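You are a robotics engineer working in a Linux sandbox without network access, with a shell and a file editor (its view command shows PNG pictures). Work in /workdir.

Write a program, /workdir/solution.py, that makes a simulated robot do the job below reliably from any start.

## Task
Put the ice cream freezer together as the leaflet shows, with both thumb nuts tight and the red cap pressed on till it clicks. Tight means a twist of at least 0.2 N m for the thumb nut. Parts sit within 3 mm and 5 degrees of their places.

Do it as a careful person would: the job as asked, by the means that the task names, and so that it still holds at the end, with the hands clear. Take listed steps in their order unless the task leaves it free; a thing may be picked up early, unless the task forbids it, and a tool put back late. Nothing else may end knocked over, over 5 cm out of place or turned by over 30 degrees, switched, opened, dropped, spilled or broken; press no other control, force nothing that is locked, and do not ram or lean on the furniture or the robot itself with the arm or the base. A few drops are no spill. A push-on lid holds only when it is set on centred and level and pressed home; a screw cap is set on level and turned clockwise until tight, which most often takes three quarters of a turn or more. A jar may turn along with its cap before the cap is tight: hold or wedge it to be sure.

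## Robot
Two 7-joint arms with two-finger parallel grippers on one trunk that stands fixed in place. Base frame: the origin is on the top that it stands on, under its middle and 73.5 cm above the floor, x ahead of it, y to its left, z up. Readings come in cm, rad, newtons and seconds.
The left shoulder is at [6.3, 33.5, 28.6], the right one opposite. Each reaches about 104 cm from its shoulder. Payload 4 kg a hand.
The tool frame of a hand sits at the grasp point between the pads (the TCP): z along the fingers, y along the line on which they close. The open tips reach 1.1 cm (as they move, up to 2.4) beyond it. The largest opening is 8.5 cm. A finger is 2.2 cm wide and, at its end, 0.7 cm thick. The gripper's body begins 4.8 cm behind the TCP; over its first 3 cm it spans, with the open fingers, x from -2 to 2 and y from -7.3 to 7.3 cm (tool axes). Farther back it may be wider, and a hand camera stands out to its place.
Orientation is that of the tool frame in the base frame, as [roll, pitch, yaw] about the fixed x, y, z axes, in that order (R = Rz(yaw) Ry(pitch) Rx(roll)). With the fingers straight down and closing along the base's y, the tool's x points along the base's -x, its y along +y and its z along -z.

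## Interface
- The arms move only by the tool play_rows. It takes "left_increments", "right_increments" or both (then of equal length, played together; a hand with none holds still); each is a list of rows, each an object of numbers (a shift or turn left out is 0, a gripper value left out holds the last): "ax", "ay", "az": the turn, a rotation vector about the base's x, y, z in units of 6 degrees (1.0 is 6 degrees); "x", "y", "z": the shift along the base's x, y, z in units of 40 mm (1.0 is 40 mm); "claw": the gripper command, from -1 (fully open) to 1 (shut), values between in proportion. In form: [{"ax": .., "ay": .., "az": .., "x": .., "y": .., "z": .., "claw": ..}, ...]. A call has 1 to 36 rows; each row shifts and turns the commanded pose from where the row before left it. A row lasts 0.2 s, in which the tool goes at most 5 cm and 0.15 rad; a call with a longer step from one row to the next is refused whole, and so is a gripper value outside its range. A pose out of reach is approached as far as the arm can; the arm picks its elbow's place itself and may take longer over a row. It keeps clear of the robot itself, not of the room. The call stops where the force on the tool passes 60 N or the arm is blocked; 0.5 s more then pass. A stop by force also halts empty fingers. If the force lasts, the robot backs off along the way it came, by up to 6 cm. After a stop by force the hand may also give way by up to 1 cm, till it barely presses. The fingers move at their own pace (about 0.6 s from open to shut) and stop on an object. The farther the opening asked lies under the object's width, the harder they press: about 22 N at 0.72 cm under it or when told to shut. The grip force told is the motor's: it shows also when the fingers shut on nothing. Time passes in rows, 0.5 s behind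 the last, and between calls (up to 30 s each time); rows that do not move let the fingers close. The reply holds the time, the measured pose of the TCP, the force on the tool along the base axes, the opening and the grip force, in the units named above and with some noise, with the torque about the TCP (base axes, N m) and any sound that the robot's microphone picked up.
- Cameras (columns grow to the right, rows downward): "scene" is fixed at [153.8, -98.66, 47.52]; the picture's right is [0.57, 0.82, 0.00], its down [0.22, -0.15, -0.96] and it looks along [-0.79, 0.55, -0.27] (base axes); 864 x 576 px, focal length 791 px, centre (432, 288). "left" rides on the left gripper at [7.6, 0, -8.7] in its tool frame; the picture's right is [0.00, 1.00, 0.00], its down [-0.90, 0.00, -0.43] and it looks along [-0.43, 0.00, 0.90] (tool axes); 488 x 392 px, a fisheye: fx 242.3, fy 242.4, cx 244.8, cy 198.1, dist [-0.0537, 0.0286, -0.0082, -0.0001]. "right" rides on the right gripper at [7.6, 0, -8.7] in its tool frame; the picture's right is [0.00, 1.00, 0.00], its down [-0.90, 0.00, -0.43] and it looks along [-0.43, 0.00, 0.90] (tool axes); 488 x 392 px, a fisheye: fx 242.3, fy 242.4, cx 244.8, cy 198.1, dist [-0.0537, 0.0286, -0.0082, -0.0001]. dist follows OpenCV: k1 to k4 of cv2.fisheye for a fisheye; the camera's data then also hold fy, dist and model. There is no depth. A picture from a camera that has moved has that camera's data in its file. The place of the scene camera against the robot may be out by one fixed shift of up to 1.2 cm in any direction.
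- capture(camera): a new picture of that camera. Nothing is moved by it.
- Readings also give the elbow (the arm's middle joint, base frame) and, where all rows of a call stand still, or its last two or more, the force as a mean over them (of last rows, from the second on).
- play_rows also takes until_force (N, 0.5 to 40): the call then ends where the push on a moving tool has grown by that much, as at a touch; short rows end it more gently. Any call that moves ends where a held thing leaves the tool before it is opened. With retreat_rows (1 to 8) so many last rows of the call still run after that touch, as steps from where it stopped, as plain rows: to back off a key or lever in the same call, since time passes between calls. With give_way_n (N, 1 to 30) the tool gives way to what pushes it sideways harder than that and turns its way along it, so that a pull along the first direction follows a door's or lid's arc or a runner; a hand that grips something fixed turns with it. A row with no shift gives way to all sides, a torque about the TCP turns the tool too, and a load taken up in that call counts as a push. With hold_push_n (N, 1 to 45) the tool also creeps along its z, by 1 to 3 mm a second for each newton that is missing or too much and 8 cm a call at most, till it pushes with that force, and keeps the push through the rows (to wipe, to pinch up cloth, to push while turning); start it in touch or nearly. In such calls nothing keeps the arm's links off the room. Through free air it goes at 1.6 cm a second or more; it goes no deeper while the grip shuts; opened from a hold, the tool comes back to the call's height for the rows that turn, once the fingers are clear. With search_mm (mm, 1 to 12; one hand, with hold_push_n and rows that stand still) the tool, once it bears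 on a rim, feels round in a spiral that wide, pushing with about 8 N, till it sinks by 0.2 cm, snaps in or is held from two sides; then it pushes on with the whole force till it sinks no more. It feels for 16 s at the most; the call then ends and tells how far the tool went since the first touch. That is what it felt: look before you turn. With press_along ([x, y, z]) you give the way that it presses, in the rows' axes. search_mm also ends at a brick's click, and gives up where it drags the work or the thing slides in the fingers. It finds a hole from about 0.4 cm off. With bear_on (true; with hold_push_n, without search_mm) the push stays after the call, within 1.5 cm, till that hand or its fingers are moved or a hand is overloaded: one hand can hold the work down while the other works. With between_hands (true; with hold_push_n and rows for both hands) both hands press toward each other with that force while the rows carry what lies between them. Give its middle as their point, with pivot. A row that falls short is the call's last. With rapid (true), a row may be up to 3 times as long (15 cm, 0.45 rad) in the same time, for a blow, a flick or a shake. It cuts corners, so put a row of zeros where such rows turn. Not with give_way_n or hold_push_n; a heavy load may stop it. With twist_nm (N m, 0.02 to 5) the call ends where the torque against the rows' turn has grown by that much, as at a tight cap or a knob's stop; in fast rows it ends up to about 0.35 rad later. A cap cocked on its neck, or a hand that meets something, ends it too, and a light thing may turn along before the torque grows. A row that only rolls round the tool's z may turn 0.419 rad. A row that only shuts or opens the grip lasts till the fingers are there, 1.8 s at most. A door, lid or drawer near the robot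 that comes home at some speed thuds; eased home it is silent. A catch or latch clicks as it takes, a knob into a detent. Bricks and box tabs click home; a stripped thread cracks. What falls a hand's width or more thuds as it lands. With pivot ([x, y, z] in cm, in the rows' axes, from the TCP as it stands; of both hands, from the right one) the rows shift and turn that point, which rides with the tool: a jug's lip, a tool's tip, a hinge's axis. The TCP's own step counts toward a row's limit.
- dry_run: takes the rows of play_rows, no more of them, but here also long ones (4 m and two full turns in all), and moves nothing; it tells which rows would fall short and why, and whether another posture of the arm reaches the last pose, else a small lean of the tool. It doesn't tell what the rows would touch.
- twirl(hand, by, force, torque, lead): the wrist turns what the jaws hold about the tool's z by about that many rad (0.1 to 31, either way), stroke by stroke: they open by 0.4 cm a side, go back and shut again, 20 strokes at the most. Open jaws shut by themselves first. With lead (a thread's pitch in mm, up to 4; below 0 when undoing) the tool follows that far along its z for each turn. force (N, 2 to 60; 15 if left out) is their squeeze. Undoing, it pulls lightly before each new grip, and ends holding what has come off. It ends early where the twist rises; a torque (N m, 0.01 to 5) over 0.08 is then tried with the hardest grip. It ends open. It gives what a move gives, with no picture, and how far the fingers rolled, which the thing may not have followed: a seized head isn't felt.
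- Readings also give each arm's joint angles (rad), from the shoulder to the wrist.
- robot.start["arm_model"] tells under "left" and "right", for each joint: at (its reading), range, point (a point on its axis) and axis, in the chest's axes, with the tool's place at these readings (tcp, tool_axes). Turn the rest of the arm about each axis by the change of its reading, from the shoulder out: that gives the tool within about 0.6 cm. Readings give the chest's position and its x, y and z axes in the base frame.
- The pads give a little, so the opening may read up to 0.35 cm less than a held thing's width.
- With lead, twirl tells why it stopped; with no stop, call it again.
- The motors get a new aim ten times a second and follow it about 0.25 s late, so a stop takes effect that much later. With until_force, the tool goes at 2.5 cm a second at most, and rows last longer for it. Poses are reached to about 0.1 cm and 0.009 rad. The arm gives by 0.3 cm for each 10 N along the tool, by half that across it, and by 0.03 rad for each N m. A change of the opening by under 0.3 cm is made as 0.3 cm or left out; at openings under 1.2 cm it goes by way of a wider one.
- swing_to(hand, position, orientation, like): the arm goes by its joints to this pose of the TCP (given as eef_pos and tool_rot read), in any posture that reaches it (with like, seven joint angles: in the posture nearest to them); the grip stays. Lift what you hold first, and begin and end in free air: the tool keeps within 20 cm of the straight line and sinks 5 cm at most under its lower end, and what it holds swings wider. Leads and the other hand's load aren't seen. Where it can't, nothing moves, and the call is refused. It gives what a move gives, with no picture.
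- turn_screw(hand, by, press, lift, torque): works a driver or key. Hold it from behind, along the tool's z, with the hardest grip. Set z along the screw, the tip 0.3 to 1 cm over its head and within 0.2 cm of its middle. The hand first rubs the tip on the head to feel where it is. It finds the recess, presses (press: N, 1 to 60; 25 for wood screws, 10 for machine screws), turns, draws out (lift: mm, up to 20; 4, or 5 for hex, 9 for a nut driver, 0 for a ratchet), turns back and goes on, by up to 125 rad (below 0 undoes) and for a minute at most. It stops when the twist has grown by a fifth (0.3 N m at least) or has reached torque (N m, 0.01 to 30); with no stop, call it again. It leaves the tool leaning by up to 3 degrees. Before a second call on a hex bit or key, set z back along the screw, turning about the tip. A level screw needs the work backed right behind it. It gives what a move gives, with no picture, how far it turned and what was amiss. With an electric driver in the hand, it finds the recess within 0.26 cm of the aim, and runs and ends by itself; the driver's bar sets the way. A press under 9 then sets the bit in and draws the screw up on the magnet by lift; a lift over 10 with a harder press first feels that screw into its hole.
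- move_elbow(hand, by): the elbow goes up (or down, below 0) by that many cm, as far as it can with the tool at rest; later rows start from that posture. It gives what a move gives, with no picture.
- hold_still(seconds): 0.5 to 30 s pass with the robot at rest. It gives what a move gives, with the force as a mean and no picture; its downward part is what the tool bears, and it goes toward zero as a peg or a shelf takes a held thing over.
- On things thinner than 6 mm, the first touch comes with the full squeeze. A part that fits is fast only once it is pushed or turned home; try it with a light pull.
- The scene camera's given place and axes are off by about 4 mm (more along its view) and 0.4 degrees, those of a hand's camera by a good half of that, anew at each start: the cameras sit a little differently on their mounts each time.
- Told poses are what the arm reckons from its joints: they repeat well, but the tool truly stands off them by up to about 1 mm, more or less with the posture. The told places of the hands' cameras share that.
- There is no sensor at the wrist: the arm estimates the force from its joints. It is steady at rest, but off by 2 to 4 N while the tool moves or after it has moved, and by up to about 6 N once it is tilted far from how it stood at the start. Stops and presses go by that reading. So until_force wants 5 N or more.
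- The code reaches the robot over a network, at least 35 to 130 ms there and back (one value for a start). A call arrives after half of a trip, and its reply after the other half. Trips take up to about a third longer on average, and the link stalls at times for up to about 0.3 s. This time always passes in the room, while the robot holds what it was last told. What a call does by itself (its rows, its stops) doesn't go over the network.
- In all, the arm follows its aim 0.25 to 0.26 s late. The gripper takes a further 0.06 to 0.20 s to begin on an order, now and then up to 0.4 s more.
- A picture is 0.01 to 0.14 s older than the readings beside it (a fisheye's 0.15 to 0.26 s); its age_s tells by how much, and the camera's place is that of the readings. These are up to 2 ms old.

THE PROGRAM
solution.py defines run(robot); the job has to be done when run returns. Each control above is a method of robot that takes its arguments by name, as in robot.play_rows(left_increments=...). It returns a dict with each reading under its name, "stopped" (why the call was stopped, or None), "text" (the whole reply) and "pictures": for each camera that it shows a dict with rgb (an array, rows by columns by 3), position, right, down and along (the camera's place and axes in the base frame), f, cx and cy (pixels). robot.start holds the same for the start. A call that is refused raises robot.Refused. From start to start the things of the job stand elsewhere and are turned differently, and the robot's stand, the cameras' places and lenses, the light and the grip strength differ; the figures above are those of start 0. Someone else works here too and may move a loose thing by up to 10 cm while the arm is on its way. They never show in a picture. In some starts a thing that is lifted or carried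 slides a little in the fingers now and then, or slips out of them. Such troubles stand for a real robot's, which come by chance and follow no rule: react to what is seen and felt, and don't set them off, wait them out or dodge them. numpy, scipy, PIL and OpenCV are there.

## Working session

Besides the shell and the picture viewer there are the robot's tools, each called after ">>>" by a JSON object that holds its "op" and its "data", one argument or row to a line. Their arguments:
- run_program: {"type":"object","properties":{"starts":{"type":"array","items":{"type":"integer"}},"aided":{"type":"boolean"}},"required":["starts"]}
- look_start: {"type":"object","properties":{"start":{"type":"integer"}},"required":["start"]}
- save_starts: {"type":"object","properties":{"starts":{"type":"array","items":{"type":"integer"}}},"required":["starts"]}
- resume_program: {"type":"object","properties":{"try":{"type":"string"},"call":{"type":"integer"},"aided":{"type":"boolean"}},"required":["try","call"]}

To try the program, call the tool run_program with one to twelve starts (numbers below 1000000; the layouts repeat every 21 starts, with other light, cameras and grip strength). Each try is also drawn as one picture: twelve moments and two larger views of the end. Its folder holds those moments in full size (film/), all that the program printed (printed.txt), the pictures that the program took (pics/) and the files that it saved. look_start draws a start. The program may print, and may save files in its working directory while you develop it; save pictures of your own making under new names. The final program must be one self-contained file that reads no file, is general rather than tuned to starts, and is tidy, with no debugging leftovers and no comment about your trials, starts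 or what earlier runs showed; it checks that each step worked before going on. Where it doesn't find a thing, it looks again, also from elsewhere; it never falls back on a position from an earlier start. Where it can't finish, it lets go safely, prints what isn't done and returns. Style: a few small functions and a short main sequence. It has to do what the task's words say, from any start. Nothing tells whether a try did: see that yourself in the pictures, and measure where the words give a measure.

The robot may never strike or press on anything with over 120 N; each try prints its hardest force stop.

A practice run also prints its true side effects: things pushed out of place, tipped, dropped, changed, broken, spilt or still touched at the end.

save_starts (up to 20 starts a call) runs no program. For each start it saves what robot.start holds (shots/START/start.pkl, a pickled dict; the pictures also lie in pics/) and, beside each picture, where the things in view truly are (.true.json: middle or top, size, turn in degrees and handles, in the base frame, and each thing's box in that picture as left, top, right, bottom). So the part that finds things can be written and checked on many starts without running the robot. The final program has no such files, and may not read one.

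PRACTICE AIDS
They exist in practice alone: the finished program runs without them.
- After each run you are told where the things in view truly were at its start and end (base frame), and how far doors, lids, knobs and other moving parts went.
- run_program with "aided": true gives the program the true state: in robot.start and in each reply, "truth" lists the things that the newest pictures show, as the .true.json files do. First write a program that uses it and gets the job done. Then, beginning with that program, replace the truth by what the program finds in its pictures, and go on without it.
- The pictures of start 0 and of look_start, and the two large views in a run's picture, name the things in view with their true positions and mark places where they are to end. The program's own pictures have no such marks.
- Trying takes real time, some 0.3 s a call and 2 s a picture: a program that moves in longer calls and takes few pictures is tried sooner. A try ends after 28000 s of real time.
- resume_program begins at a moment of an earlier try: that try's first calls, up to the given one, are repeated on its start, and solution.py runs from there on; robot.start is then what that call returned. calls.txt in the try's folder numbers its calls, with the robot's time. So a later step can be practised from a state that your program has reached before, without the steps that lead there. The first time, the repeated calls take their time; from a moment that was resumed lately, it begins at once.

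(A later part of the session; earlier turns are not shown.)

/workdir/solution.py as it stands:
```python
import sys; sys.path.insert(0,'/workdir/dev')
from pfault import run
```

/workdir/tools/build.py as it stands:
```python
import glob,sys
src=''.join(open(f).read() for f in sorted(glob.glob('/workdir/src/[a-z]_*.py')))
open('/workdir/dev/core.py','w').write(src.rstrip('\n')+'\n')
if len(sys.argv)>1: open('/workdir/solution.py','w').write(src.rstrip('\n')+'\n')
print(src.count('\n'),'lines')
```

>>> {"op": "run_program", "data": {
  "starts": [114,117,110,100],
  "aided": true
}}

```text
start 114: the program ran to its end; ended at 409 s after 169 calls; force stops 0; side effects: none; picture: runs/067_start114/film.png
truly, at the start (base frame, cm): pine freezer tub middle [51.2, -17.1, 10.0], turned 0.0 degrees; cream can middle [32.2, -20.7, 7.3], turned 0.0 degrees; dasher middle [29.6, -9.6, 10.3], turned -29.0 degrees; can lid middle [30.9, -32.6, 2.4], turned 75.0 degrees; top bridge middle [76.8, -19.6, 2.3], turned 170.0 degrees; freezer crank middle [77.9, -31.7, 4.1], turned -134.0 degrees; thumb nut middle [48.4, -36.9, 2.0], turned 162.0 degrees; thumb nut middle [63.3, -34.7, 2.0], turned 159.0 degrees; crank cap middle [40.1, -28.6, 2.1], turned -119.0 degrees; blue pastry board middle [51.2, -21.1, 0.6], turned 0.0 degrees; leaflet middle [75.1, 11.9, 13.3], turned 1.0 degrees
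truly, at the end (base frame, cm): pine freezer tub middle [51.1, -17.1, 10.0], turned 0.0 degrees; cream can middle [51.2, -17.1, 8.7], turned -34.0 degrees; dasher middle [51.4, -17.2, 12.1], turned 1.0 degrees; can lid middle [30.9, -32.6, 2.4], turned 75.0 degrees; top bridge middle [76.8, -19.6, 2.3], turned 170.0 degrees; freezer crank middle [77.9, -31.7, 4.1], turned -134.0 degrees; thumb nut middle [48.4, -36.9, 2.0], turned 162.0 degrees; thumb nut middle [63.3, -34.7, 2.0], turned 159.0 degrees; crank cap middle [40.1, -28.6, 2.1], turned -119.0 degrees; mill crank middle [43.0, 45.9, 39.7], turned to 0.0 degrees (shut 0.0, open 360.0); blue pastry board middle [51.2, -21.1, 0.6], turned 0.0 degrees; hand coffee mill middle [43.0, 52.0, 26.5], turned -90.0 degrees; grounds drawer middle [40.7, 52.0, 19.8], slid to -0.0 (shut 0.0, open 8.0)
truly, parts that move: mill crank turns from 0 (shut) to 360 (open) degrees: 0 at the start, 0 to 0 on the way, 0 at the end; grounds drawer slides from 0 (shut) to 80 (open) mm: -0 at the start, -0 to -0 on the way, -0 at the end
left at [40. 24. 46.] [ 0.39  0.1   0.16  1.26 -0.02  1.78  2.9 ]
dasher: it slipped out of the fingers; trying again
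both in {'can': 1, 'dasher': 2}

start 117: the program ran to its end; ended at 460 s after 202 calls; force stops 0; side effects: none; picture: runs/067_start117/film.png
truly, at the start (base frame, cm): pine freezer tub middle [47.6, -14.4, 10.0], turned 92.0 degrees; cream can middle [29.7, -20.4, 7.3], turned 1.0 degrees; dasher middle [24.2, -9.6, 10.3], turned 73.0 degrees; can lid middle [11.2, -20.2, 2.1], turned 91.0 degrees; top bridge middle [69.7, -19.4, 2.3], turned -156.0 degrees; freezer crank middle [74.6, -31.5, 4.1], turned 89.0 degrees; thumb nut middle [51.4, -35.8, 2.0], turned 148.0 degrees; thumb nut middle [42.8, -34.5, 2.0], turned -114.0 degrees; crank cap middle [36.1, -31.3, 2.1], turned -93.0 degrees; leaflet middle [68.8, 13.7, 13.3], turned -13.0 degrees; blue pastry board middle [48.7, -20.5, 0.6], turned 1.0 degrees
truly, at the end (base frame, cm): pine freezer tub middle [47.6, -14.4, 10.0], turned 92.0 degrees; cream can middle [47.6, -14.3, 8.7], turned -30.0 degrees; dasher middle [47.4, -14.4, 12.1], turned 92.0 degrees; can lid middle [11.2, -20.2, 2.1], turned 91.0 degrees; top bridge middle [69.7, -19.4, 2.3], turned -156.0 degrees; freezer crank middle [74.6, -31.5, 4.1], turned 89.0 degrees; thumb nut middle [51.4, -35.8, 2.0], turned 148.0 degrees; thumb nut middle [42.8, -34.5, 2.0], turned -114.0 degrees; crank cap middle [36.1, -31.3, 2.1], turned -93.0 degrees; mill crank middle [38.0, 45.9, 39.7], turned to 0.0 degrees (shut 0.0, open 360.0); blue pastry board middle [48.7, -20.5, 0.6], turned 1.0 degrees; hand coffee mill middle [38.0, 52.0, 26.5], turned -90.0 degrees; grounds drawer middle [35.7, 52.0, 19.8], slid to -0.0 (shut 0.0, open 8.0); mortar middle [66.0, 49.0, 20.3], turned 90.0 degrees
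truly, parts that move: mill crank turns from 0 (shut) to 360 (open) degrees: 0 at the start, 0 to 0 on the way, 0 at the end; grounds drawer slides from 0 (shut) to 80 (open) mm: -0 at the start, -0 to -0 on the way, -0 at the end
left at [40. 24. 46.] [ 0.14  0.11 -0.13  1.25  0.01  1.78  2.87]
dasher: it slipped out of the fingers; trying again
dasher: it slipped out of the fingers; trying again
dasher: it slipped out of the fingers; trying again
both in {'can': 1, 'dasher': 2}

start 110: the program ran to its end; ended at 417 s after 176 calls; force stops 0; side effects: none; picture: runs/067_start110/film.png
truly, at the start (base frame, cm): pine freezer tub middle [64.0, -11.6, 10.0], turned 5.0 degrees; cream can middle [38.9, -20.6, 7.3], turned 154.0 degrees; dasher middle [26.8, -8.1, 10.3], turned 150.0 degrees; can lid middle [16.4, -23.5, 2.4], turned 180.0 degrees; top bridge middle [73.3, -25.3, 2.3], turned -2.0 degrees; freezer crank middle [81.7, -36.3, 4.1], turned -91.0 degrees; thumb nut middle [62.5, -39.5, 1.3], turned -111.0 degrees; thumb nut middle [56.9, -33.5, 2.0], turned 165.0 degrees; crank cap middle [41.9, -29.1, 2.1], turned -20.0 degrees; leaflet middle [66.5, 15.5, 13.3], turned -16.0 degrees; blue pastry board middle [49.6, -21.0, 0.6], turned -2.0 degrees
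truly, at the end (base frame, cm): pine freezer tub middle [64.0, -11.6, 10.0], turned 5.0 degrees; cream can middle [63.9, -11.6, 8.7], turned 108.0 degrees; dasher middle [63.7, -11.6, 12.1], turned -175.0 degrees; can lid middle [16.4, -23.5, 2.4], turned 180.0 degrees; top bridge middle [73.3, -25.3, 2.3], turned -2.0 degrees; freezer crank middle [81.7, -36.3, 4.1], turned -91.0 degrees; thumb nut middle [62.5, -39.5, 1.3], turned -111.0 degrees; thumb nut middle [56.9, -33.5, 2.0], turned 165.0 degrees; crank cap middle [41.9, -29.1, 2.1], turned -20.0 degrees; mill crank middle [43.0, 45.9, 39.7], turned to 0.0 degrees (shut 0.0, open 360.0); blue pastry board middle [49.6, -21.0, 0.6], turned -2.0 degrees; hand coffee mill middle [43.0, 52.0, 26.5], turned -90.0 degrees; grounds drawer middle [40.7, 52.0, 19.8], slid to -0.0 (shut 0.0, open 8.0); leaflet middle [66.5, 15.5, 13.3], turned -16.0 degrees
truly, parts that move: mill crank turns from 0 (shut) to 360 (open) degrees: 0 at the start, 0 to 0 on the way, 0 at the end; grounds drawer slides from 0 (shut) to 80 (open) mm: -0 at the start, -0 to -0 on the way, -0 at the end
left at [40. 24. 46.] [-0.02  0.12 -0.32  1.25  0.04  1.78  2.84]
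dasher: it slipped out of the fingers; trying again
both in {'can': 1, 'dasher': 2}

start 100: the program ran to its end; ended at 403 s after 171 calls; force stops 0; side effects: none; picture: runs/067_start100/film.png
truly, at the start (base frame, cm): pine freezer tub middle [57.3, -16.2, 10.0], turned -3.0 degrees; cream can middle [38.1, -18.7, 7.3], turned -3.0 degrees; dasher middle [24.6, -13.8, 10.3], turned -159.0 degrees; can lid middle [25.2, -30.2, 2.4], turned -136.0 degrees; top bridge middle [87.1, -26.0, 2.3], turned -169.0 degrees; freezer crank middle [84.8, -35.7, 4.1], turned 56.0 degrees; thumb nut middle [42.8, -33.2, 2.0], turned -56.0 degrees; thumb nut middle [58.3, -32.5, 2.0], turned 153.0 degrees; crank cap middle [39.2, -12.0, 2.1], turned -91.0 degrees; leaflet middle [68.4, 14.9, 13.3], turned -2.0 degrees; blue pastry board middle [57.1, -20.2, 0.6], turned -3.0 degrees; green cutting board middle [51.0, -11.5, -14.5], turned 0.0 degrees
truly, at the end (base frame, cm): pine freezer tub middle [57.3, -16.2, 10.0], turned -3.0 degrees; cream can middle [57.3, -16.2, 8.7], turned -21.0 degrees; dasher middle [57.2, -16.2, 12.1], turned 178.0 degrees; can lid middle [25.2, -30.2, 2.4], turned -136.0 degrees; top bridge middle [87.1, -26.0, 2.3], turned -169.0 degrees; freezer crank middle [84.8, -35.7, 4.1], turned 56.0 degrees; thumb nut middle [42.8, -33.2, 2.0], turned -56.0 degrees; thumb nut middle [58.3, -32.5, 2.0], turned 153.0 degrees; crank cap middle [39.2, -12.0, 2.1], turned -91.0 degrees; mill crank middle [43.0, 45.9, 39.7], turned to 0.0 degrees (shut 0.0, open 360.0); blue pastry board middle [57.1, -20.2, 0.6], turned -3.0 degrees; hand coffee mill middle [43.0, 52.0, 26.5], turned -90.0 degrees; grounds drawer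 middle [40.8, 52.0, 19.8], slid to -0.0 (shut 0.0, open 8.0); green cutting board middle [51.0, -11.5, -14.5], turned 0.0 degrees
truly, parts that move: mill crank turns from 0 (shut) to 360 (open) degrees: 0 at the start, 0 to 0 on the way, 0 at the end; grounds drawer slides from 0 (shut) to 80 (open) mm: -0 at the start, -0 to -0 on the way, -0 at the end
left at [40.1 24.1 46.1] [-0.24  0.14 -0.6   1.24  0.08  1.78  2.8 ]
dasher: it slipped out of the fingers; trying again
both in {'can': 1, 'dasher': 2}
```

```bash
cd /workdir && python tools/build.py x && wc -l solution.py && ls src dev tools && sed -n 1,400p solution.py
```

```text
1549 lines
1549 solution.py
dev:
__pycache__
cal.py
collect.py
core.py
dead.py
dead2.py
dimfit.py
dims.py
drift.py
dv.py
lib0.py
mock.py
nuts.py
off.py
p114.py
pfault.py
ppark.py
probe.py
regauge.py
rehard.py
resurvey.py
retub.py
retub2.py
sim.py
stress.py
stuck.py
tracer.py
twist.py
vis.py
why.py
why2.py
wr.py
wr2.py

src:
a_geometry.py
b_parts.py
c_vision.py
d_arm.py
e_cell.py
f_scout.py
g_hand.py
h_job.py

tools:
ba.py
build.py
dev.sh
ed.py
fit1.py
hand.py
mont.py
p1.py
p2.py
p3.py
par.sh
picks.py
shots.py
show.sh
show1.py
simall.sh
slips.py
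sum.py
t1.py
t2.py
t3.py
t4.py
t5.py
table.py
u1.py
u2.py
u3.py
u4.py
u5.py
u6.py
u7.py
u8.py
u9.py
v1.py
w1.py
"""Assemble the ice cream freezer with the right arm and its hand camera.

Every part is found by its colours, measured by fitting its edges in several
pictures, stood upright if need be, and lowered into place by sight and touch.
Lengths are in cm, angles in rad, and poses are 4 x 4 matrices in the base frame.
"""
from copy import copy
from functools import cached_property, lru_cache
from itertools import islice, product

import cv2
import numpy as np
from scipy.linalg import block_diag
from scipy.spatial.transform import Rotation

X, Y, Z = np.eye(3)


class Trouble(Exception):
    """A step did not go as planned; the text says how."""


class Failure(Exception):
    """The job cannot be finished; the text says why."""


# ---------------------------------------------------------------- geometry

def unit(v):
    v = np.asarray(v, float)
    return v / np.maximum(np.linalg.norm(v, axis=-1, keepdims=True), 1e-12)


def pose(place=(0, 0, 0), axes=np.eye(3)):
    """One pose or a stack of poses from places and rotation matrices."""
    place = np.asarray(place, float)
    T = np.zeros(np.broadcast_shapes(place.shape[:-1], axes.shape[:-2]) + (4, 4))
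    T[..., :3, :3], T[..., :3, 3], T[..., 3, 3] = axes, place, 1
    return T


def turn(vector):
    """The pose that turns about the origin by a rotation vector."""
    return pose(axes=Rotation.from_rotvec(vector.reshape(-1, 3)).as_matrix().reshape(vector.shape + (3,)))


def nudge(step):
    """The pose for a shift and a rotation vector, given as six numbers."""
    return pose(step[..., :3]) @ turn(step[..., 3:])


def step_of(T):
    return np.concatenate([T[..., :3, 3], Rotation.from_matrix(T[..., :3, :3]).as_rotvec()], -1)


def step_change(T):
    """The matrix that carries a small nudge from the frame T into the frame that T is given in."""
    axes = T[:3, :3]
    return np.block([[axes, np.cross(T[:3, 3], axes, axis=0)], [np.zeros((3, 3)), axes]])


def inverse(T):
    return np.linalg.inv(T)


def apply(T, points):
    return points @ T[..., :3, :3].swapaxes(-1, -2) + T[..., None, :3, 3]


def tilt_of(T):
    return np.arccos(np.clip(T[..., 2, 2], -1, 1))


def yaw_of(T):
    return np.arctan2(T[..., 1, 0], T[..., 0, 0])


def level(T):
    """The pose turned upright by the shortest way."""
    axis = unit(np.cross(T[:3, 2], Z) + 1e-9 * T[:3, 0])
    return pose(T[:3, 3], (turn(axis * tilt_of(T)) @ T)[:3, :3])


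def line(start, end, count):
    """Poses along the straight way from one pose to another."""
    share = np.linspace(0, 1, count)[:, None]
    axes = (turn(share * step_of(end @ inverse(start))[3:]) @ start)[:, :3, :3]
    return pose(start[:3, 3] + share * (end - start)[:3, 3], axes)


def around(count, start=0.0):
    return start + 2 * np.pi * np.arange(count) / count


def cheapest(costs):
    """The indices of the finite costs, the lowest first."""
    order = np.argsort(costs, axis=None)[:np.isfinite(costs).sum()]
    return zip(*np.unravel_index(order, costs.shape))


def spread_out(points, count):
    """An order of points in which each of the first ones lies as far as can be from those before it."""
    first, gaps = [], np.full(len(points), np.inf)
    for _ in range(count):
        first.append(gaps.argmax())
        gaps = np.minimum(gaps, np.linalg.norm(points - points[first[-1]], axis=1))
    return np.concatenate([first, np.flatnonzero(gaps)])


# ---------------------------------------------------------------- shapes

SAMPLES = 150
SIDES = np.array([(np.sqrt(1 - z * z) * np.cos(2.4 * k), np.sqrt(1 - z * z) * np.sin(2.4 * k), z)
                  for k, z in enumerate(np.linspace(-0.997, 0.997, 300))])


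class Hull:
    """A convex body of one colour, spanned by level rings of corners."""

    def __init__(self, colour, rings):
        rings = np.array(rings, float)
        ends = np.broadcast_to(rings[[0, -1]].mean(1, keepdims=True), (2,) + rings.shape[1:])
        self.colour, self.grid = colour, np.concatenate([ends[:1], rings, ends[1:]])
        self.beside = np.roll(self.grid, -1, 1)
        self.normals = unit(np.cross(self.beside[1:] - self.grid[:-1], self.grid[1:] - self.beside[:-1]))
        planes = np.dstack([self.normals, -(self.normals * self.grid[1:]).sum(2)]).reshape(-1, 4)
        self.planes = np.unique(planes.round(5), axis=0)

    def distance(self, points):
        return (points @ self.planes[:, :3].T + self.planes[:, 3]).max(-1)

    def crossing(self, starts, ways):
        """Where rays enter and leave the body; they miss it if they leave first."""
        slope = ways @ self.planes[:, :3].T + 1e-9
        at = -(starts @ self.planes[:, :3].T + self.planes[:, 3]) / slope
        return np.where(slope < 0, at, 0).max(1), np.where(slope > 0, at, np.inf).min(1)

    def edges(self, facing=1):
        """Each edge's two ends and the normals of its two faces; a bore's walls face inward."""
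        normals = self.normals.copy()
        normals[1:-1] *= facing
        rims = self.grid[1:-1], self.beside[1:-1], normals[:-1], normals[1:]
        ribs = self.grid[1:-2], self.grid[2:-1], np.roll(normals, 1, 1)[1:-1], normals[1:-1]
        return np.concatenate([np.stack(kind, 2).reshape(-1, 4, 3) for kind in (rims, ribs)])

    def scatter(self, density, rng):
        """Points strewn evenly over the surface, and their normals."""
        a, b, c, d = self.grid[:-1], self.beside[:-1], self.beside[1:], self.grid[1:]
        corners = np.concatenate([np.stack(three, 2).reshape(-1, 3, 3) for three in ((a, b, c), (a, c, d))])
        area = np.linalg.norm(np.cross(*(corners[:, 1:] - corners[:, :1]).swapaxes(0, 1)), axis=1).cumsum() / 2
        chosen = np.searchsorted(area, np.arange(0.5, area[-1] * density) / density)
        points = np.einsum("nk,nkd->nd", rng.dirichlet([1, 1, 1], len(chosen)), corners[chosen])
        return points, np.tile(self.normals.reshape(-1, 3), (2, 1))[chosen]


def lathe(colour, profile, sides=32, x=0.0, start=0.0):
    """A round or many-sided hull from (radius, height) pairs."""
    return Hull(colour, [[(x + r * np.cos(a), r * np.sin(a), z) for a in around(sides, start)] for r, z in profile])


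def rod(colour, radius, bottom, top, **options):
    return lathe(colour, [(radius, bottom), (radius, top)], **options)


def box(colour, xs, ys, zs, lean=(0, 0)):
    """A box between pairs of bounds; lean shifts its top."""
    (x0, x1), (y0, y1) = sorted(xs), sorted(ys)
    ring = np.array([(x0, y0, 0), (x1, y0, 0), (x1, y1, 0), (x0, y1, 0)])
    return Hull(colour, [ring + (0, 0, zs[0]), ring + (*lean, zs[1])])


class Body:
    """Convex solids, each given as a Hull or as a pair of a Hull and its bore."""

    def __init__(self, *solids):
        self.solids = [solid if isinstance(solid, tuple) else (solid, None) for solid in solids]
        self.corners = np.concatenate([hull.grid[1:-1].reshape(-1, 3) for hull, _ in self.solids])
        self.middle = (self.corners.min(0) + self.corners.max(0)) / 2
        self.radius = np.linalg.norm(self.corners - self.middle, axis=1).max()

    def distance(self, points):
        """How far points lie outside the material, at least; below zero inside it."""
        return np.min([np.maximum(hull.distance(points), -bore.distance(points)) if bore else hull.distance(points)
                       for hull, bore in self.solids], axis=0)

    def hides(self, points, eye):
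        """Which points the body hides from an eye."""
        hidden = np.zeros(len(points), bool)
        for hull, bore in self.solids:
            enter, leave = hull.crossing(points, eye - points)
            hit = enter < np.minimum(leave, 1)
            if bore:
                free_from, free_to = bore.crossing(points, eye - points)
                hit &= (free_from > enter + 1e-4) | (free_to < np.minimum(leave, 1) - 1e-4)
            hidden |= hit
        return hidden


class Shape(Body):
    """A body with points along its edges and on its surface, to be matched with pictures."""

    def __init__(self, main_colour, *solids):
        super().__init__(*solids)
        self.main_colour = main_colour
        self._trace_edges(spacing=np.clip(self.radius / 35, 0.1, 0.6))
        self._cover_surface(density=np.clip(150 / self.radius ** 2, 0.3, 30))
        self.cloud = np.concatenate([self.skin, self.edge[self.sharp]])

    def _trace_edges(self, spacing):
        edges = np.concatenate([body.edges(facing) for hull, bore in self.solids
                                for body, facing in ((hull, 1), (bore, -1)) if body])
        counts = np.ceil(np.linalg.norm(edges[:, 1] - edges[:, 0], axis=1) / spacing).astype(int)
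        share = np.concatenate([(np.arange(n) + 0.5) / n for n in counts])[:, None]
        start, end, left, right = np.repeat(edges, counts, axis=0).swapaxes(0, 1)
        points = start + share * (end - start)
        bare = self.distance(points + 0.04 * unit(left + right)) > 0
        self.edge, self.tangent = points[bare], unit(end - start)[bare]
        self.faces = np.stack([left, right])[:, bare]
        self.sharp = (left * right).sum(1)[bare] < 0.8

    def _cover_surface(self, density):
        rng, rows = np.random.default_rng(0), []
        for hull, bore in self.solids:
            for body, facing in ((hull, 1), (bore, -1)) if bore else ((hull, 1),):
                points, normals = body.scatter(density, rng)
                rows.append(np.column_stack([points, facing * normals, np.full(len(points), body.colour)]))
        rows = rng.permutation(np.concatenate(rows))
        outside, inside = (self.distance(rows[:, :3] + side * rows[:, 3:6]) for side in (0.02, -0.02))
        rows = rows[(outside > 0) & (inside < 0)]
        rows = rows[spread_out(rows[:, :6] * [1, 1, 1, *[0.3] * 3], SAMPLES)]
        self.skin, self.normal, self.colour = rows[:, :3], rows[:, 3:6], rows[:, 6].astype(int)
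        self.area = len(rows) / density

    def piece(self, kept):
        """The same shape with only some of its edge points."""
        piece = copy(self)
        piece.edge, piece.tangent, piece.faces, piece.sharp = self.edge[kept], self.tangent[kept], self.faces[:, kept], self.sharp[kept]
        return piece

    @cached_property
    def seen(self):
        """How much of each of the first surface points shows toward each of the SIDES."""
        points, normals = self.skin[:SAMPLES], self.normal[:SAMPLES]
        return np.array([(normals * unit(eye - points)).sum(1).clip(0) * ~self.hides(points + 0.02 * normals, eye)
                         for eye in self.middle + (20 + self.radius) * SIDES])


class Thing:
    """A shape with a name and a pose; the pose is None while it has not been found."""

    def __init__(self, name, shape, place=None):
        self.name, self.shape, self.pose = name, shape, place

    @property
    def centre(self):
        return self.pose[:3] @ np.append(self.shape.middle, 1)

    def hides(self, points, eye):
        local = apply(inverse(self.pose), np.vstack([points, eye]))
        aside = np.cross(unit(local[:-1] - local[-1]), self.shape.middle - local[-1])
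        hidden = np.linalg.norm(aside, axis=1) < self.shape.radius
        hidden[hidden] = self.shape.hides(local[:-1][hidden], local[-1])
        return hidden


# ---------------------------------------------------------------- the parts and the robot

BLUE, WOOD, PINE, GREEN, RED, BRASS, CREAM, STEEL, TIN, WHITE, BROWN, BLACK = range(12)
BOTH = (1, -1)
BOARD_TOP, STUD_X, BRIDGE_FOOT = 1.2, 9.9, 15.2
HEXAGON = {"sides": 6, "start": np.pi / 2}


def paddle(half, top, across=False):
    """One open frame of the dasher, with its foot."""
    bars = [((-3.7, 3.7), (0, 0.8)), ((-half, half), (top - 0.63, top))]
    bars += [((side * half, side * (half - 0.96)), (0, top)) for side in BOTH]
    return [box(WHITE, *((span, (-0.34, 0.34))[::-1 if across else 1]), heights) for span, heights in bars]


def bridge_at(foot):
    hub, bar = (foot + 1, foot + 2.17), (foot, foot + 1)
    arms = [(box(GREEN, (0, side * 11.28), (-1.58, 1.58), bar), rod(BLACK, 0.44, *bar, x=side * STUD_X)) for side in BOTH]
    return [(rod(GREEN, 1.57, *hub), rod(BLACK, 0.58, *hub)), *arms]


BOARD = Shape(BLUE, box(BLUE, (-36, 36), (-16.5, 16.5), (0, BOARD_TOP)))
TUB = Shape(PINE, (lathe(WOOD, [(7.6, 0), (8.6, 13.04)], 16), lathe(PINE, [(6.8, 1.4), (7.67, 13.04)], 16)),
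            *[box(GREEN, (side * 8.48, side * 11.32), (-1.41, 1.41), (10.95, 15.1)) for side in BOTH],
            *[rod(STEEL, 0.41, 15.1, 17.52, sides=16, x=side * STUD_X) for side in BOTH])
CAN = Shape(TIN, (rod(TIN, 4.3, 0, 12.24), rod(BLACK, 3.98, 0.4, 12.24)))
DASHER = Shape(WHITE, *paddle(3.7, 10), *paddle(2.39, 7, across=True), rod(STEEL, 0.53, 0, 15.62, sides=16),
               rod(STEEL, 0.51, 15.62, 17.12, **HEXAGON), rod(STEEL, 0.36, 17.12, 18.16, sides=16))
LID = Shape(CREAM, (rod(CREAM, 4.77, 0, 1.12), rod(CREAM, 4.4, 0, 0.8)),
            (rod(CREAM, 1.36, 1.12, 2.3), rod(BLACK, 0.58, 1.12, 2.3)))
BRIDGE = Shape(GREEN, *bridge_at(0))
BRIDGED_TUB = Shape(PINE, *TUB.solids, *bridge_at(BRIDGE_FOOT))
NUT = Shape(BRASS, *[(rod(BRASS, radius, *heights), rod(BLACK, 0.385, *heights))
                     for radius, heights in ((0.82, (0, 0.52)), (1.39, (0.52, 1.47)))])
CRANK = Shape(GREEN, (rod(GREEN, 1.26, 0, 1.6, **HEXAGON), rod(BLACK, 0.52, 0, 1.6, **HEXAGON)),
              box(GREEN, (1.0, 7.1), (-0.64, 0.64), (0, 0.62)),
              lathe(BROWN, [(0.54, 0.62), (0.97, 2.8), (1.16, 4.2), (1.08, 5.1), (0.69, 5.66)], 24, x=6.2))
CAP = Shape(RED, (lathe(RED, [(0.95, 0), (0.99, 1.37), (0.59, 1.8)]), rod(RED, 0.38, 0, 1.0)))

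TABLE = np.array([(-15, -45, 0), (102, 2, 0)])
LEAFLET_SIDE = Body(box(WHITE, (35, 115), (-1, 45), (0, 28), lean=(0, 10)))
MAST = Shape(BLACK, box(BLACK, (-11, 8), (-4.5, 4.5), (0, 12)), box(BLACK, (-2.5, 2), (-2, 2), (10, 70), lean=(-11, 0)))
PEDESTAL = Shape(WHITE, rod(WHITE, 4.8, 0, 22, sides=16), rod(WHITE, 6.5, 22, 34, sides=16))
CAMERA = np.array([7.6, 0, -8.7])
FULL_OPENING = 8.5
MAKESHIFT = 3  # the cost from which a grasp only serves to bring a part to a better place
DOWN = turn(np.pi * Y)


def tip_reach(opening):
    """How far the finger tips stand beyond the TCP; they swing on an arc."""
    return min(np.sqrt(5.715 ** 2 - (opening / 2 - 0.49) ** 2) - 3.2, 2.44)


@lru_cache(None)
def gripper_body(opening):
    """The fingers and the palm in the tool frame."""
    inner, tip = opening / 2, tip_reach(opening)
    finger = [(1.1, (inner, inner + 0.7), (tip - 3.75, tip)), (1.1, (inner + 0.7, inner + 1.25), (tip - 4.4, tip - 0.6)),
              (1.9, (inner, max(inner + 3.3, 6.3)), (-10, tip - 4))]
    return Body(*[box(BLACK, (-half, half), side * np.array(ys), zs) for half, ys, zs in finger for side in BOTH],
                box(BLACK, (-2, 2), (-4.2, 4.2), (-10, -4.8)))


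@lru_cache(None)
def hand_body(opening):
    """The gripper with its camera and the wrist behind it."""
    return Body(*gripper_body(opening).solids, box(BLACK, (-5.6, 9.7), (-2, 2), (-12, -8.3)),
                box(BLACK, (3.5, 8.5), (-4.5, 4.5), (-17.5, -12)),
                rod(WHITE, 4.0, -17, -10, sides=8), rod(WHITE, 5.2, -36, -17, sides=8))


def pinch(width, height, bite, yaws, cost=0, x=0, asides=(0,), flat=False):
    """The grasps of one place on a part, from all sides: the tool's pose on the part, the width and a cost for each.

    The finger tips pass the place by the bite; less of it, or a hold off the pads' middle, costs more.
    A flat pinch, by the part's top and bottom, is the last resort: the hand cannot stand a part up with it.
    """
    yaw, aside, lean, less, off = np.transpose(list(product(yaws, asides, around(24), (0, 0.3, 0.6), (0, 0.6, -0.6))))[..., None]
    places = pose((x, 0, height)) @ turn(flat * np.pi / 2 * X) @ turn(yaw * Z) @ pose(aside * Y)
    tools = places @ turn(lean * Y) @ DOWN @ pose(off * X + (bite - less - tip_reach(width)) * Z)
    return tools, np.full(len(tools), width), (cost + 4 * less + MAKESHIFT * (off != 0) + 4 * flat)[:, 0]


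class Part(Thing):
    """A loose part. It is seated on a spot of a part or the tub, at a height over the tub's foot.

    One that slides down the dasher's shaft on its way there follows the shaft's tip down to a height over its seat.
    One that is sunk in the can shows only from that height up, and has nothing to catch on over that much of its way.
    """

    def __init__(self, name, shape, spot, height, yaws, *pinches, guide=None, sunk=0.0):
        super().__init__(name, shape)
        self.stages = ([guide] if guide else []) + [(spot, 0.0)]
        self.spot, self.height, self.yaws, self.sunk = spot, height, yaws, sunk
        self.showing = shape.piece(shape.edge[:, 2] > sunk - 0.01)
        self.mounted = self.done = False
        self.grasps, self.widths, self.costs = map(np.concatenate, zip(*pinches))

    def seats(self, tub):
        """The poses in which it is in its place."""
        return pose(self.spot.place + (tub.pose[2, 3] + self.height) * Z) @ turn((yaw_of(tub.pose) + self.yaws)[:, None] * Z)


class Spot:
    """A point on a thing, with the edges round it by which it is measured."""

    def __init__(self, thing, point, radius):
        self.thing, self.point = thing, np.array([*point, 1])
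        self.edges = thing.shape.piece(np.linalg.norm(thing.shape.edge - point, axis=1) < radius)

    @property
    def place(self):
        return self.thing.pose[:3] @ self.point * (X + Y)


def freezer():
    """The tub, and its parts in the leaflet's order."""
    tub, any_way, lengthwise, walls = Thing("tub", TUB), around(24), around(2), (4.15, -4.15)
    middle = Spot(tub, (0, 0, 13), 20)
    can = Part("can", CAN, middle, 1.4, any_way, pinch(0.4, 11, 1.4, around(12), asides=walls),
               pinch(0.4, 11.8, 0.8, around(12), MAKESHIFT, asides=walls))
    mouth = Spot(can, (0, 0, 12), 5)
    dasher = Part("dasher", DASHER, mouth, 1.8, lengthwise, pinch(1.08, 13.2, 1.3, around(24)),
                  pinch(1.08, 11.7, 0.9, around(24), MAKESHIFT), sunk=7.5)
    tip = Spot(dasher, (0, 0, 17), 2.5)
    lid = Part("lid", LID, mouth, 12.8, any_way, pinch(2.75, 1.8, 0.45, around(24)),
               pinch(0.37, 0.4, 0.15, around(12), MAKESHIFT, asides=(4.58, -4.58)), guide=(tip, 2.2))
    bridge = Part("bridge", BRIDGE, middle, BRIDGE_FOOT, lengthwise, pinch(3.2, 0.6, 0.3, lengthwise),
                  pinch(3.04, 1.65, 0.45, around(12), MAKESHIFT), pinch(2.17, 1.08, 1, lengthwise, MAKESHIFT, flat=True), guide=(tip, 3.0))
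    nuts = [Part(f"{name} thumb nut", NUT, Spot(tub, (side * STUD_X, 0, 17), 4), 16.9, any_way, pinch(2.65, 1, 0.6, around(24)),
                 pinch(1.47, 0.73, 0.8, lengthwise, MAKESHIFT, flat=True)) for name, side in zip(("first", "second"), BOTH)]
    crank = Part("crank", CRANK, tip, 17.4, lengthwise, pinch(2.52, 0.95, 0.6, lengthwise),
                 pinch(2.18, 1.2, 0.4, around(6, np.pi / 6), MAKESHIFT), pinch(2.2, 4.2, 0.7, around(12), MAKESHIFT, x=6.2),
                 pinch(1.6, 0.8, 0.9, lengthwise, MAKESHIFT, flat=True))
```

```bash
cd /workdir && cat dev/pfault.py && cat src/h_job.py
```

```text
"""Spoils the first placements of can and dasher on purpose."""
import tracer,core
from core import *
def main(robot):
    rng=np.random.default_rng(int(abs(robot.start['right_eef_pos'][1])*100)); count={}
    insert=Fitter.insert
    def spoiled(self,part,seat):
        n=count[part.name]=count.get(part.name,0)+1; way=turn(rng.uniform(0,7)*Z)[:3,0]
        if part.name=='can' and n==1:
            tracer.log('FAULT can released on the ring')
            self.mover.glide(self.tool_for(part,seat,self.handler.hover_height(part)))
            self.mover.glide(self.tool_for(part,seat,4,0.6*way)); self.handler.lower(self.tool_for(part,seat,-0.5,0.6*way)); return
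        if part.name=='can' and n==2:
            tracer.log('FAULT can aimed beside')
            self.mover.glide(self.tool_for(part,seat,self.handler.hover_height(part)))
            self.feel_down(part,seat,0.35*way,0); return
        if part.name=='dasher' and n==1:
            tracer.log('FAULT dasher dropped in, turned')
            self.mover.glide(self.tool_for(part,seat,self.handler.hover_height(part)))
            self.arm.move(self.arm.tool@turn(0.4*Z)); start=self.arm.tool
            self.handler.lower(pose(-12*Z)@start); self.arm.grip(2.5); self.arm.move(start); self.arm.grip(0); self.mover.check('')
        insert(self,part,seat)
    Fitter.insert=spoiled
    f=Fitter(robot); f.park_spare_arm(); print('left at',f.spare_arm.tool[:3,3].round(1),f.spare_arm.read('joint angles'))
    f.scout.survey()
    try:
        for p in f.parts[:2]: f.fit(p)
        print('both in',count)
    except Failure as e: print('FAILED',e)
    f.withdraw()
def run(robot): tracer.run(robot,main)
# ---------------------------------------------------------------- the job

PARKING = (40, 24, 46)
ATTEMPTS, PECKS, PRESS_N = 20, 45, (15, 22, 30, 35)
RUN_DOWN_NM, TIGHT_NM, THREAD_MM, NUT_TRAVEL, NUT_OPENING = 0.07, 0.25, 1.25, 0.7, 4.0
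STROKE = np.pi / 40  # ten strokes pass one of a nut's eight flats


class Fitter:
    """Mounts the parts on the tub."""

    def __init__(self, robot):
        self.arm, self.spare_arm = Arm(robot, "right"), Arm(robot, "left")
        self.tub, self.parts = freezer()
        self.mover = Mover(self.arm, Thing("board", BOARD), [self.tub, *self.parts])
        self.scout = Scout(self.mover, self.tub)
        self.handler = Handler(self.mover, self.scout)

    def park_spare_arm(self):
        """Take the left hand up and away from the board; by its joints, if it does not get there in a straight line."""
        arm = self.spare_arm
        arm.move(pose(PARKING, DOWN[:3, :3]))
        if not np.allclose(arm.read("eef_pos"), PARKING, atol=3):
            arm.call("swing_to", hand=arm.side, position=list(PARKING), orientation=[np.pi, 0, np.pi])
        if not np.allclose(arm.read("eef_pos"), PARKING, atol=3):
            raise Failure("the left hand could not be taken out of the way")

    def tool_for(self, part, seat, height, offset=0 * Z):
        """The tool pose that holds a part over one of its seats."""
        return pose(height * Z + offset) @ part.seats(self.tub)[seat] @ inverse(self.mover.in_hand)

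    def height_of(self, part):
        """How far the held part is over its seat."""
        return (self.arm.tool @ self.mover.in_hand)[2, 3] - self.tub.pose[2, 3] - part.height

    def sight(self, part, seat):
        """From both sides of its seat, measure the held part and what it goes onto."""
        hover, views = self.tool_for(part, seat, self.handler.hover_height(part)), []
        self.mover.travel(hover)
        obstacles, far = self.mover.obstacles(), 2.5 + part.shape.corners[:, 1].max()
        for side in BOTH:
            asides = hover @ pose(np.outer((far, 0.6 * far), side * Y))
            self.mover.glide(next((aside for aside in asides if self.mover.is_straight(hover, aside, obstacles)), hover))
            views.append(self.scout.snap())
        self.scout.gauge_load(views)
        self.scout.track_tub(views)
        for spot, _ in part.stages:
            self.scout.track(spot.thing, views, doubt_of(0.1 * (X + Y), 0), spot.edges, least=0.3)

    def feel_down(self, part, seat, offset, floor):
        """Lower the held part to a height over its seat; where it catches, lift it a little and try it just beside.

        Returns the offset from the seat with which it got there.
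        """
        centre, caught_at, tries, height = offset, np.inf, 0, self.height_of(part)
        low_enough = floor + max(part.sunk, 0.35)
        self.arm.settle(self.tool_for(part, seat, height, offset))
        while tries <= PECKS:
            way = [self.tool_for(part, seat, each, offset) for each in (height, floor - 0.5)]
            self.handler.lower(pose((height - self.height_of(part)) * Z) @ self.arm.tool, *way)
            if self.height_of(part) > low_enough:
                self.scout.gauge_load([self.scout.snap()])
            reached = self.height_of(part)
            if reached < low_enough:
                return offset
            centre, caught_at, tries = (offset, reached, 1) if reached < caught_at - 0.45 else (centre, caught_at, tries + 1)
            aside = (0.1 + 0.006 * tries) * np.sqrt(0.755 * tries % 1) * np.array([1.15 * np.cos(3.58 * tries), np.sin(3.58 * tries), 0])
            offset, height = centre + self.arm.tool[:3, :3] @ aside * (X + Y), reached + 0.45
        raise Trouble("it would not go into its place")

    def insert(self, part, seat):
        """Bring the held part down into its seat, stage by stage; what the aim was off in one is allowed for in the next."""
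        error = 0 * Z
        self.mover.glide(self.tool_for(part, seat, self.handler.hover_height(part)))
        for spot, floor in part.stages:
            aim = spot.place - part.spot.place
            error = self.feel_down(part, seat, aim + error, floor) - aim

    def seat_error(self, part):
        """The shift and the turn from the nearest of a part's seats to where it is."""
        errors = step_of(inverse(part.seats(self.tub)) @ part.pose)
        return errors[np.abs(errors[:, 5]).argmin()]

    def is_threaded(self, part):
        """Whether a part is a nut that has gone down its stud; beside the stud it would lie farther off."""
        error = self.seat_error(part)
        return part.shape is NUT and np.linalg.norm(error[:2]) < 1.2 and -0.4 - NUT_TRAVEL < error[2] < -0.25

    def lies_in_seat(self, part):
        """Whether a part is down at its seat's height, with its foot and its top over the seat, and is not askew."""
        error = self.seat_error(part)
        ends = apply(nudge(error), np.outer((0, 2 * part.shape.middle[2]), Z))
        askew = np.linalg.norm(error[3:5]) > 0.12 or len(part.yaws) == 2 and abs(error[5]) > 0.08
        return self.is_threaded(part) or np.hypot(*ends.T[:2]).max() < 0.7 and abs(error[2]) < 0.3 and not askew

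    def check_seated(self, part):
        """Look whether a part sits in its place, and if it seems not to, again from elsewhere; returns the finding."""
        for _ in range(2):
            views = self.scout.views_of(part.pose[:3, 3] * (X + Y) + 22.5 * Z, 17, [None] * 2, part)
            self.scout.track_tub(views)
            seen = self.scout.track(part, views, doubt_of(0.15, (0.01, 0.01, 0.03)), part.showing, least=0.35)
            if seen and self.lies_in_seat(part):
                return True
        part.mounted = False
        return False

    def put_on(self, part, shunned):
        """One try to mount a part; one that lies badly is only brought to a better place. Returns whether it is on."""
        self.scout.locate(part)
        part.mounted = self.lies_in_seat(part)
        if part.mounted:
            return True
        grasp, mounts = self.handler.choose_grasp(part, shunned)
        shunned.append(part.pose @ part.grasps[grasp])
        self.handler.pick(part, grasp)
        seat = self.handler.choose_seat(part, inverse(self.mover.in_hand), self.arm.opening, self.mover.obstacles())
        if not mounts or seat is None:
            self.handler.set_down()
            return False
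        self.sight(part, seat)
        self.insert(part, seat)
        self.handler.release()
        part.mounted, part.pose[2, 3] = True, self.tub.pose[2, 3] + part.height
        return self.check_seated(part)

    def reach_over(self, part, opening, height):
        """Bring the fingers, pointing down, over a mounted part and their tips to a height over its foot."""
        self.arm.grip(opening)
        x, y, _ = part.seats(self.tub)[0, :3, 3]
        tools = pose((x, y, part.pose[2, 3] + height + tip_reach(opening))) @ turn(around(24)[:, None] * Z) @ DOWN
        tools, obstacles = np.array([self.arm.within_reach(tool) for tool in tools]), self.mover.obstacles(part)
        costs = self.arm.strain(tools) + np.abs(self.arm.posture(tools)[:, 6])
        tool = next((tools[k] for k, in cheapest(costs) if obstacles.gap(self.mover.hand(), tools[k]) > 0.2), None)
        if tool is None:
            raise Trouble("it cannot be reached")
        above = self.arm.within_reach(pose(4 * Z) @ tool)
        self.mover.travel(above)
        self.arm.settle(above)
        self.handler.lower(tool)
        self.arm.settle(pose((tool[0, 3], tool[1, 3], self.arm.tool[2, 3]), tool[:3, :3]))

    def run_down(self):
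        """Spin the nut between the fingers clockwise; returns whether it has come to bear."""
        options = {"hand": "right", "by": 15, "torque": RUN_DOWN_NM, "lead": THREAD_MM}
        return any("rose to the torque" in self.arm.call("twirl", **options) for _ in range(4))

    def stroke(self):
        """Grip the nut and turn it a little; returns the twist, which is the torque that goes as the fingers open."""
        self.arm.grip(0)
        self.mover.check(self.arm.move(self.arm.tool @ turn(STROKE * Z)))
        loaded = self.arm.read("wrist_torque")[2]
        self.arm.grip(NUT_OPENING)
        return loaded - self.arm.read("wrist_torque")[2]

    def wring(self, nut):
        """Twist the nut as hard as the fingers can, or till the tub begins to turn along; returns the twist reached."""
        start, twists, tubs = self.arm.tool @ turn(self.arm.read("joint angles")[6] * Z), [], []
        about_nut = doubt_of(0.3 * (X + Y), STROKE / 2 * Z, pose(nut.spot.point[:3]))
        for step in list(range(10)) * 4:
            self.mover.check(self.arm.move(start @ turn(step * STROKE * Z)))
            if not self.scout.sees_tub([self.scout.snap()], about_nut):
                raise Trouble("the tub was lost from sight")
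            tubs.append(self.tub.pose)
            if yaw_of(inverse(tubs[-1]) @ tubs[0]) > 0.06:
                break
            twists.append(self.stroke())
        return np.mean(sorted(twists)[-2:])

    def tighten(self, nut):
        """Run a nut down its stud and twist it fast; returns whether it is down and tight."""
        self.reach_over(nut, NUT_OPENING, 0.45)
        tight = self.run_down() and self.wring(nut) > TIGHT_NM
        self.handler.release()
        nut.pose[2, 3] = self.tub.pose[2, 3] + nut.height - NUT_TRAVEL / 2  # halfway, so that the look favours neither end
        return self.check_seated(nut) and tight and self.seat_error(nut)[2] < 0.3 - NUT_TRAVEL

    def press_home(self, cap, forces):
        """Press the cap with the shut finger tips, harder at each try; returns whether it has clicked."""
        if not self.has_clicked():
            self.reach_over(cap, 0, 2.2)
            self.arm.shift(-2 * Z, stride=0.08, until_force=next(forces, PRESS_N[-1]))
            self.arm.shift(5 * Z)
        return self.check_seated(cap) and self.has_clicked()

    def has_clicked(self):
        return any("snap" in sound for sound in self.arm.sounds)

    def fasten(self, part, forces):
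        """Tighten a nut or press the cap home; the other parts need nothing. Returns whether it is fast."""
        if part.shape is NUT:
            return self.tighten(part)
        return part.shape is not CAP or self.press_home(part, forces)

    def fit(self, part):
        """Put a part on and fasten it, trying again from whatever state a mishap leaves."""
        shunned, forces, troubled = [], iter(PRESS_N), False
        self.arm.sounds, self.mover.clearance = [], CLEARANCE
        for _ in range(ATTEMPTS):
            try:
                if troubled:
                    self.handler.get_clear()
                troubled = False
                on = self.check_seated(part) if part.mounted else self.put_on(part, shunned)
                part.done = on and self.fasten(part, forces)
                if part.done:
                    return
            except Trouble as trouble:
                print(f"{part.name}: {trouble}; trying again")
                troubled = True
        raise Failure(f"all tries with the {part.name} went wrong")

    def withdraw(self):
        """Leave the hand empty and clear of everything."""
        try:
            self.handler.get_clear()
        except Trouble:
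            self.arm.shift(-self.arm.tool[2, 3] * Z, stride=0.3, until_force=TOUCH_N)
            self.handler.release()


def run(robot):
    fitter = Fitter(robot)
    try:
        fitter.park_spare_arm()
        fitter.scout.survey()
        for part in fitter.parts:
            fitter.fit(part)
        print("The freezer is put together.")
    except (Failure, Trouble) as reason:
        print(f"Stopped, as {reason}. Not fitted: {', '.join(part.name for part in fitter.parts if not part.done)}.")
    fitter.withdraw()
```

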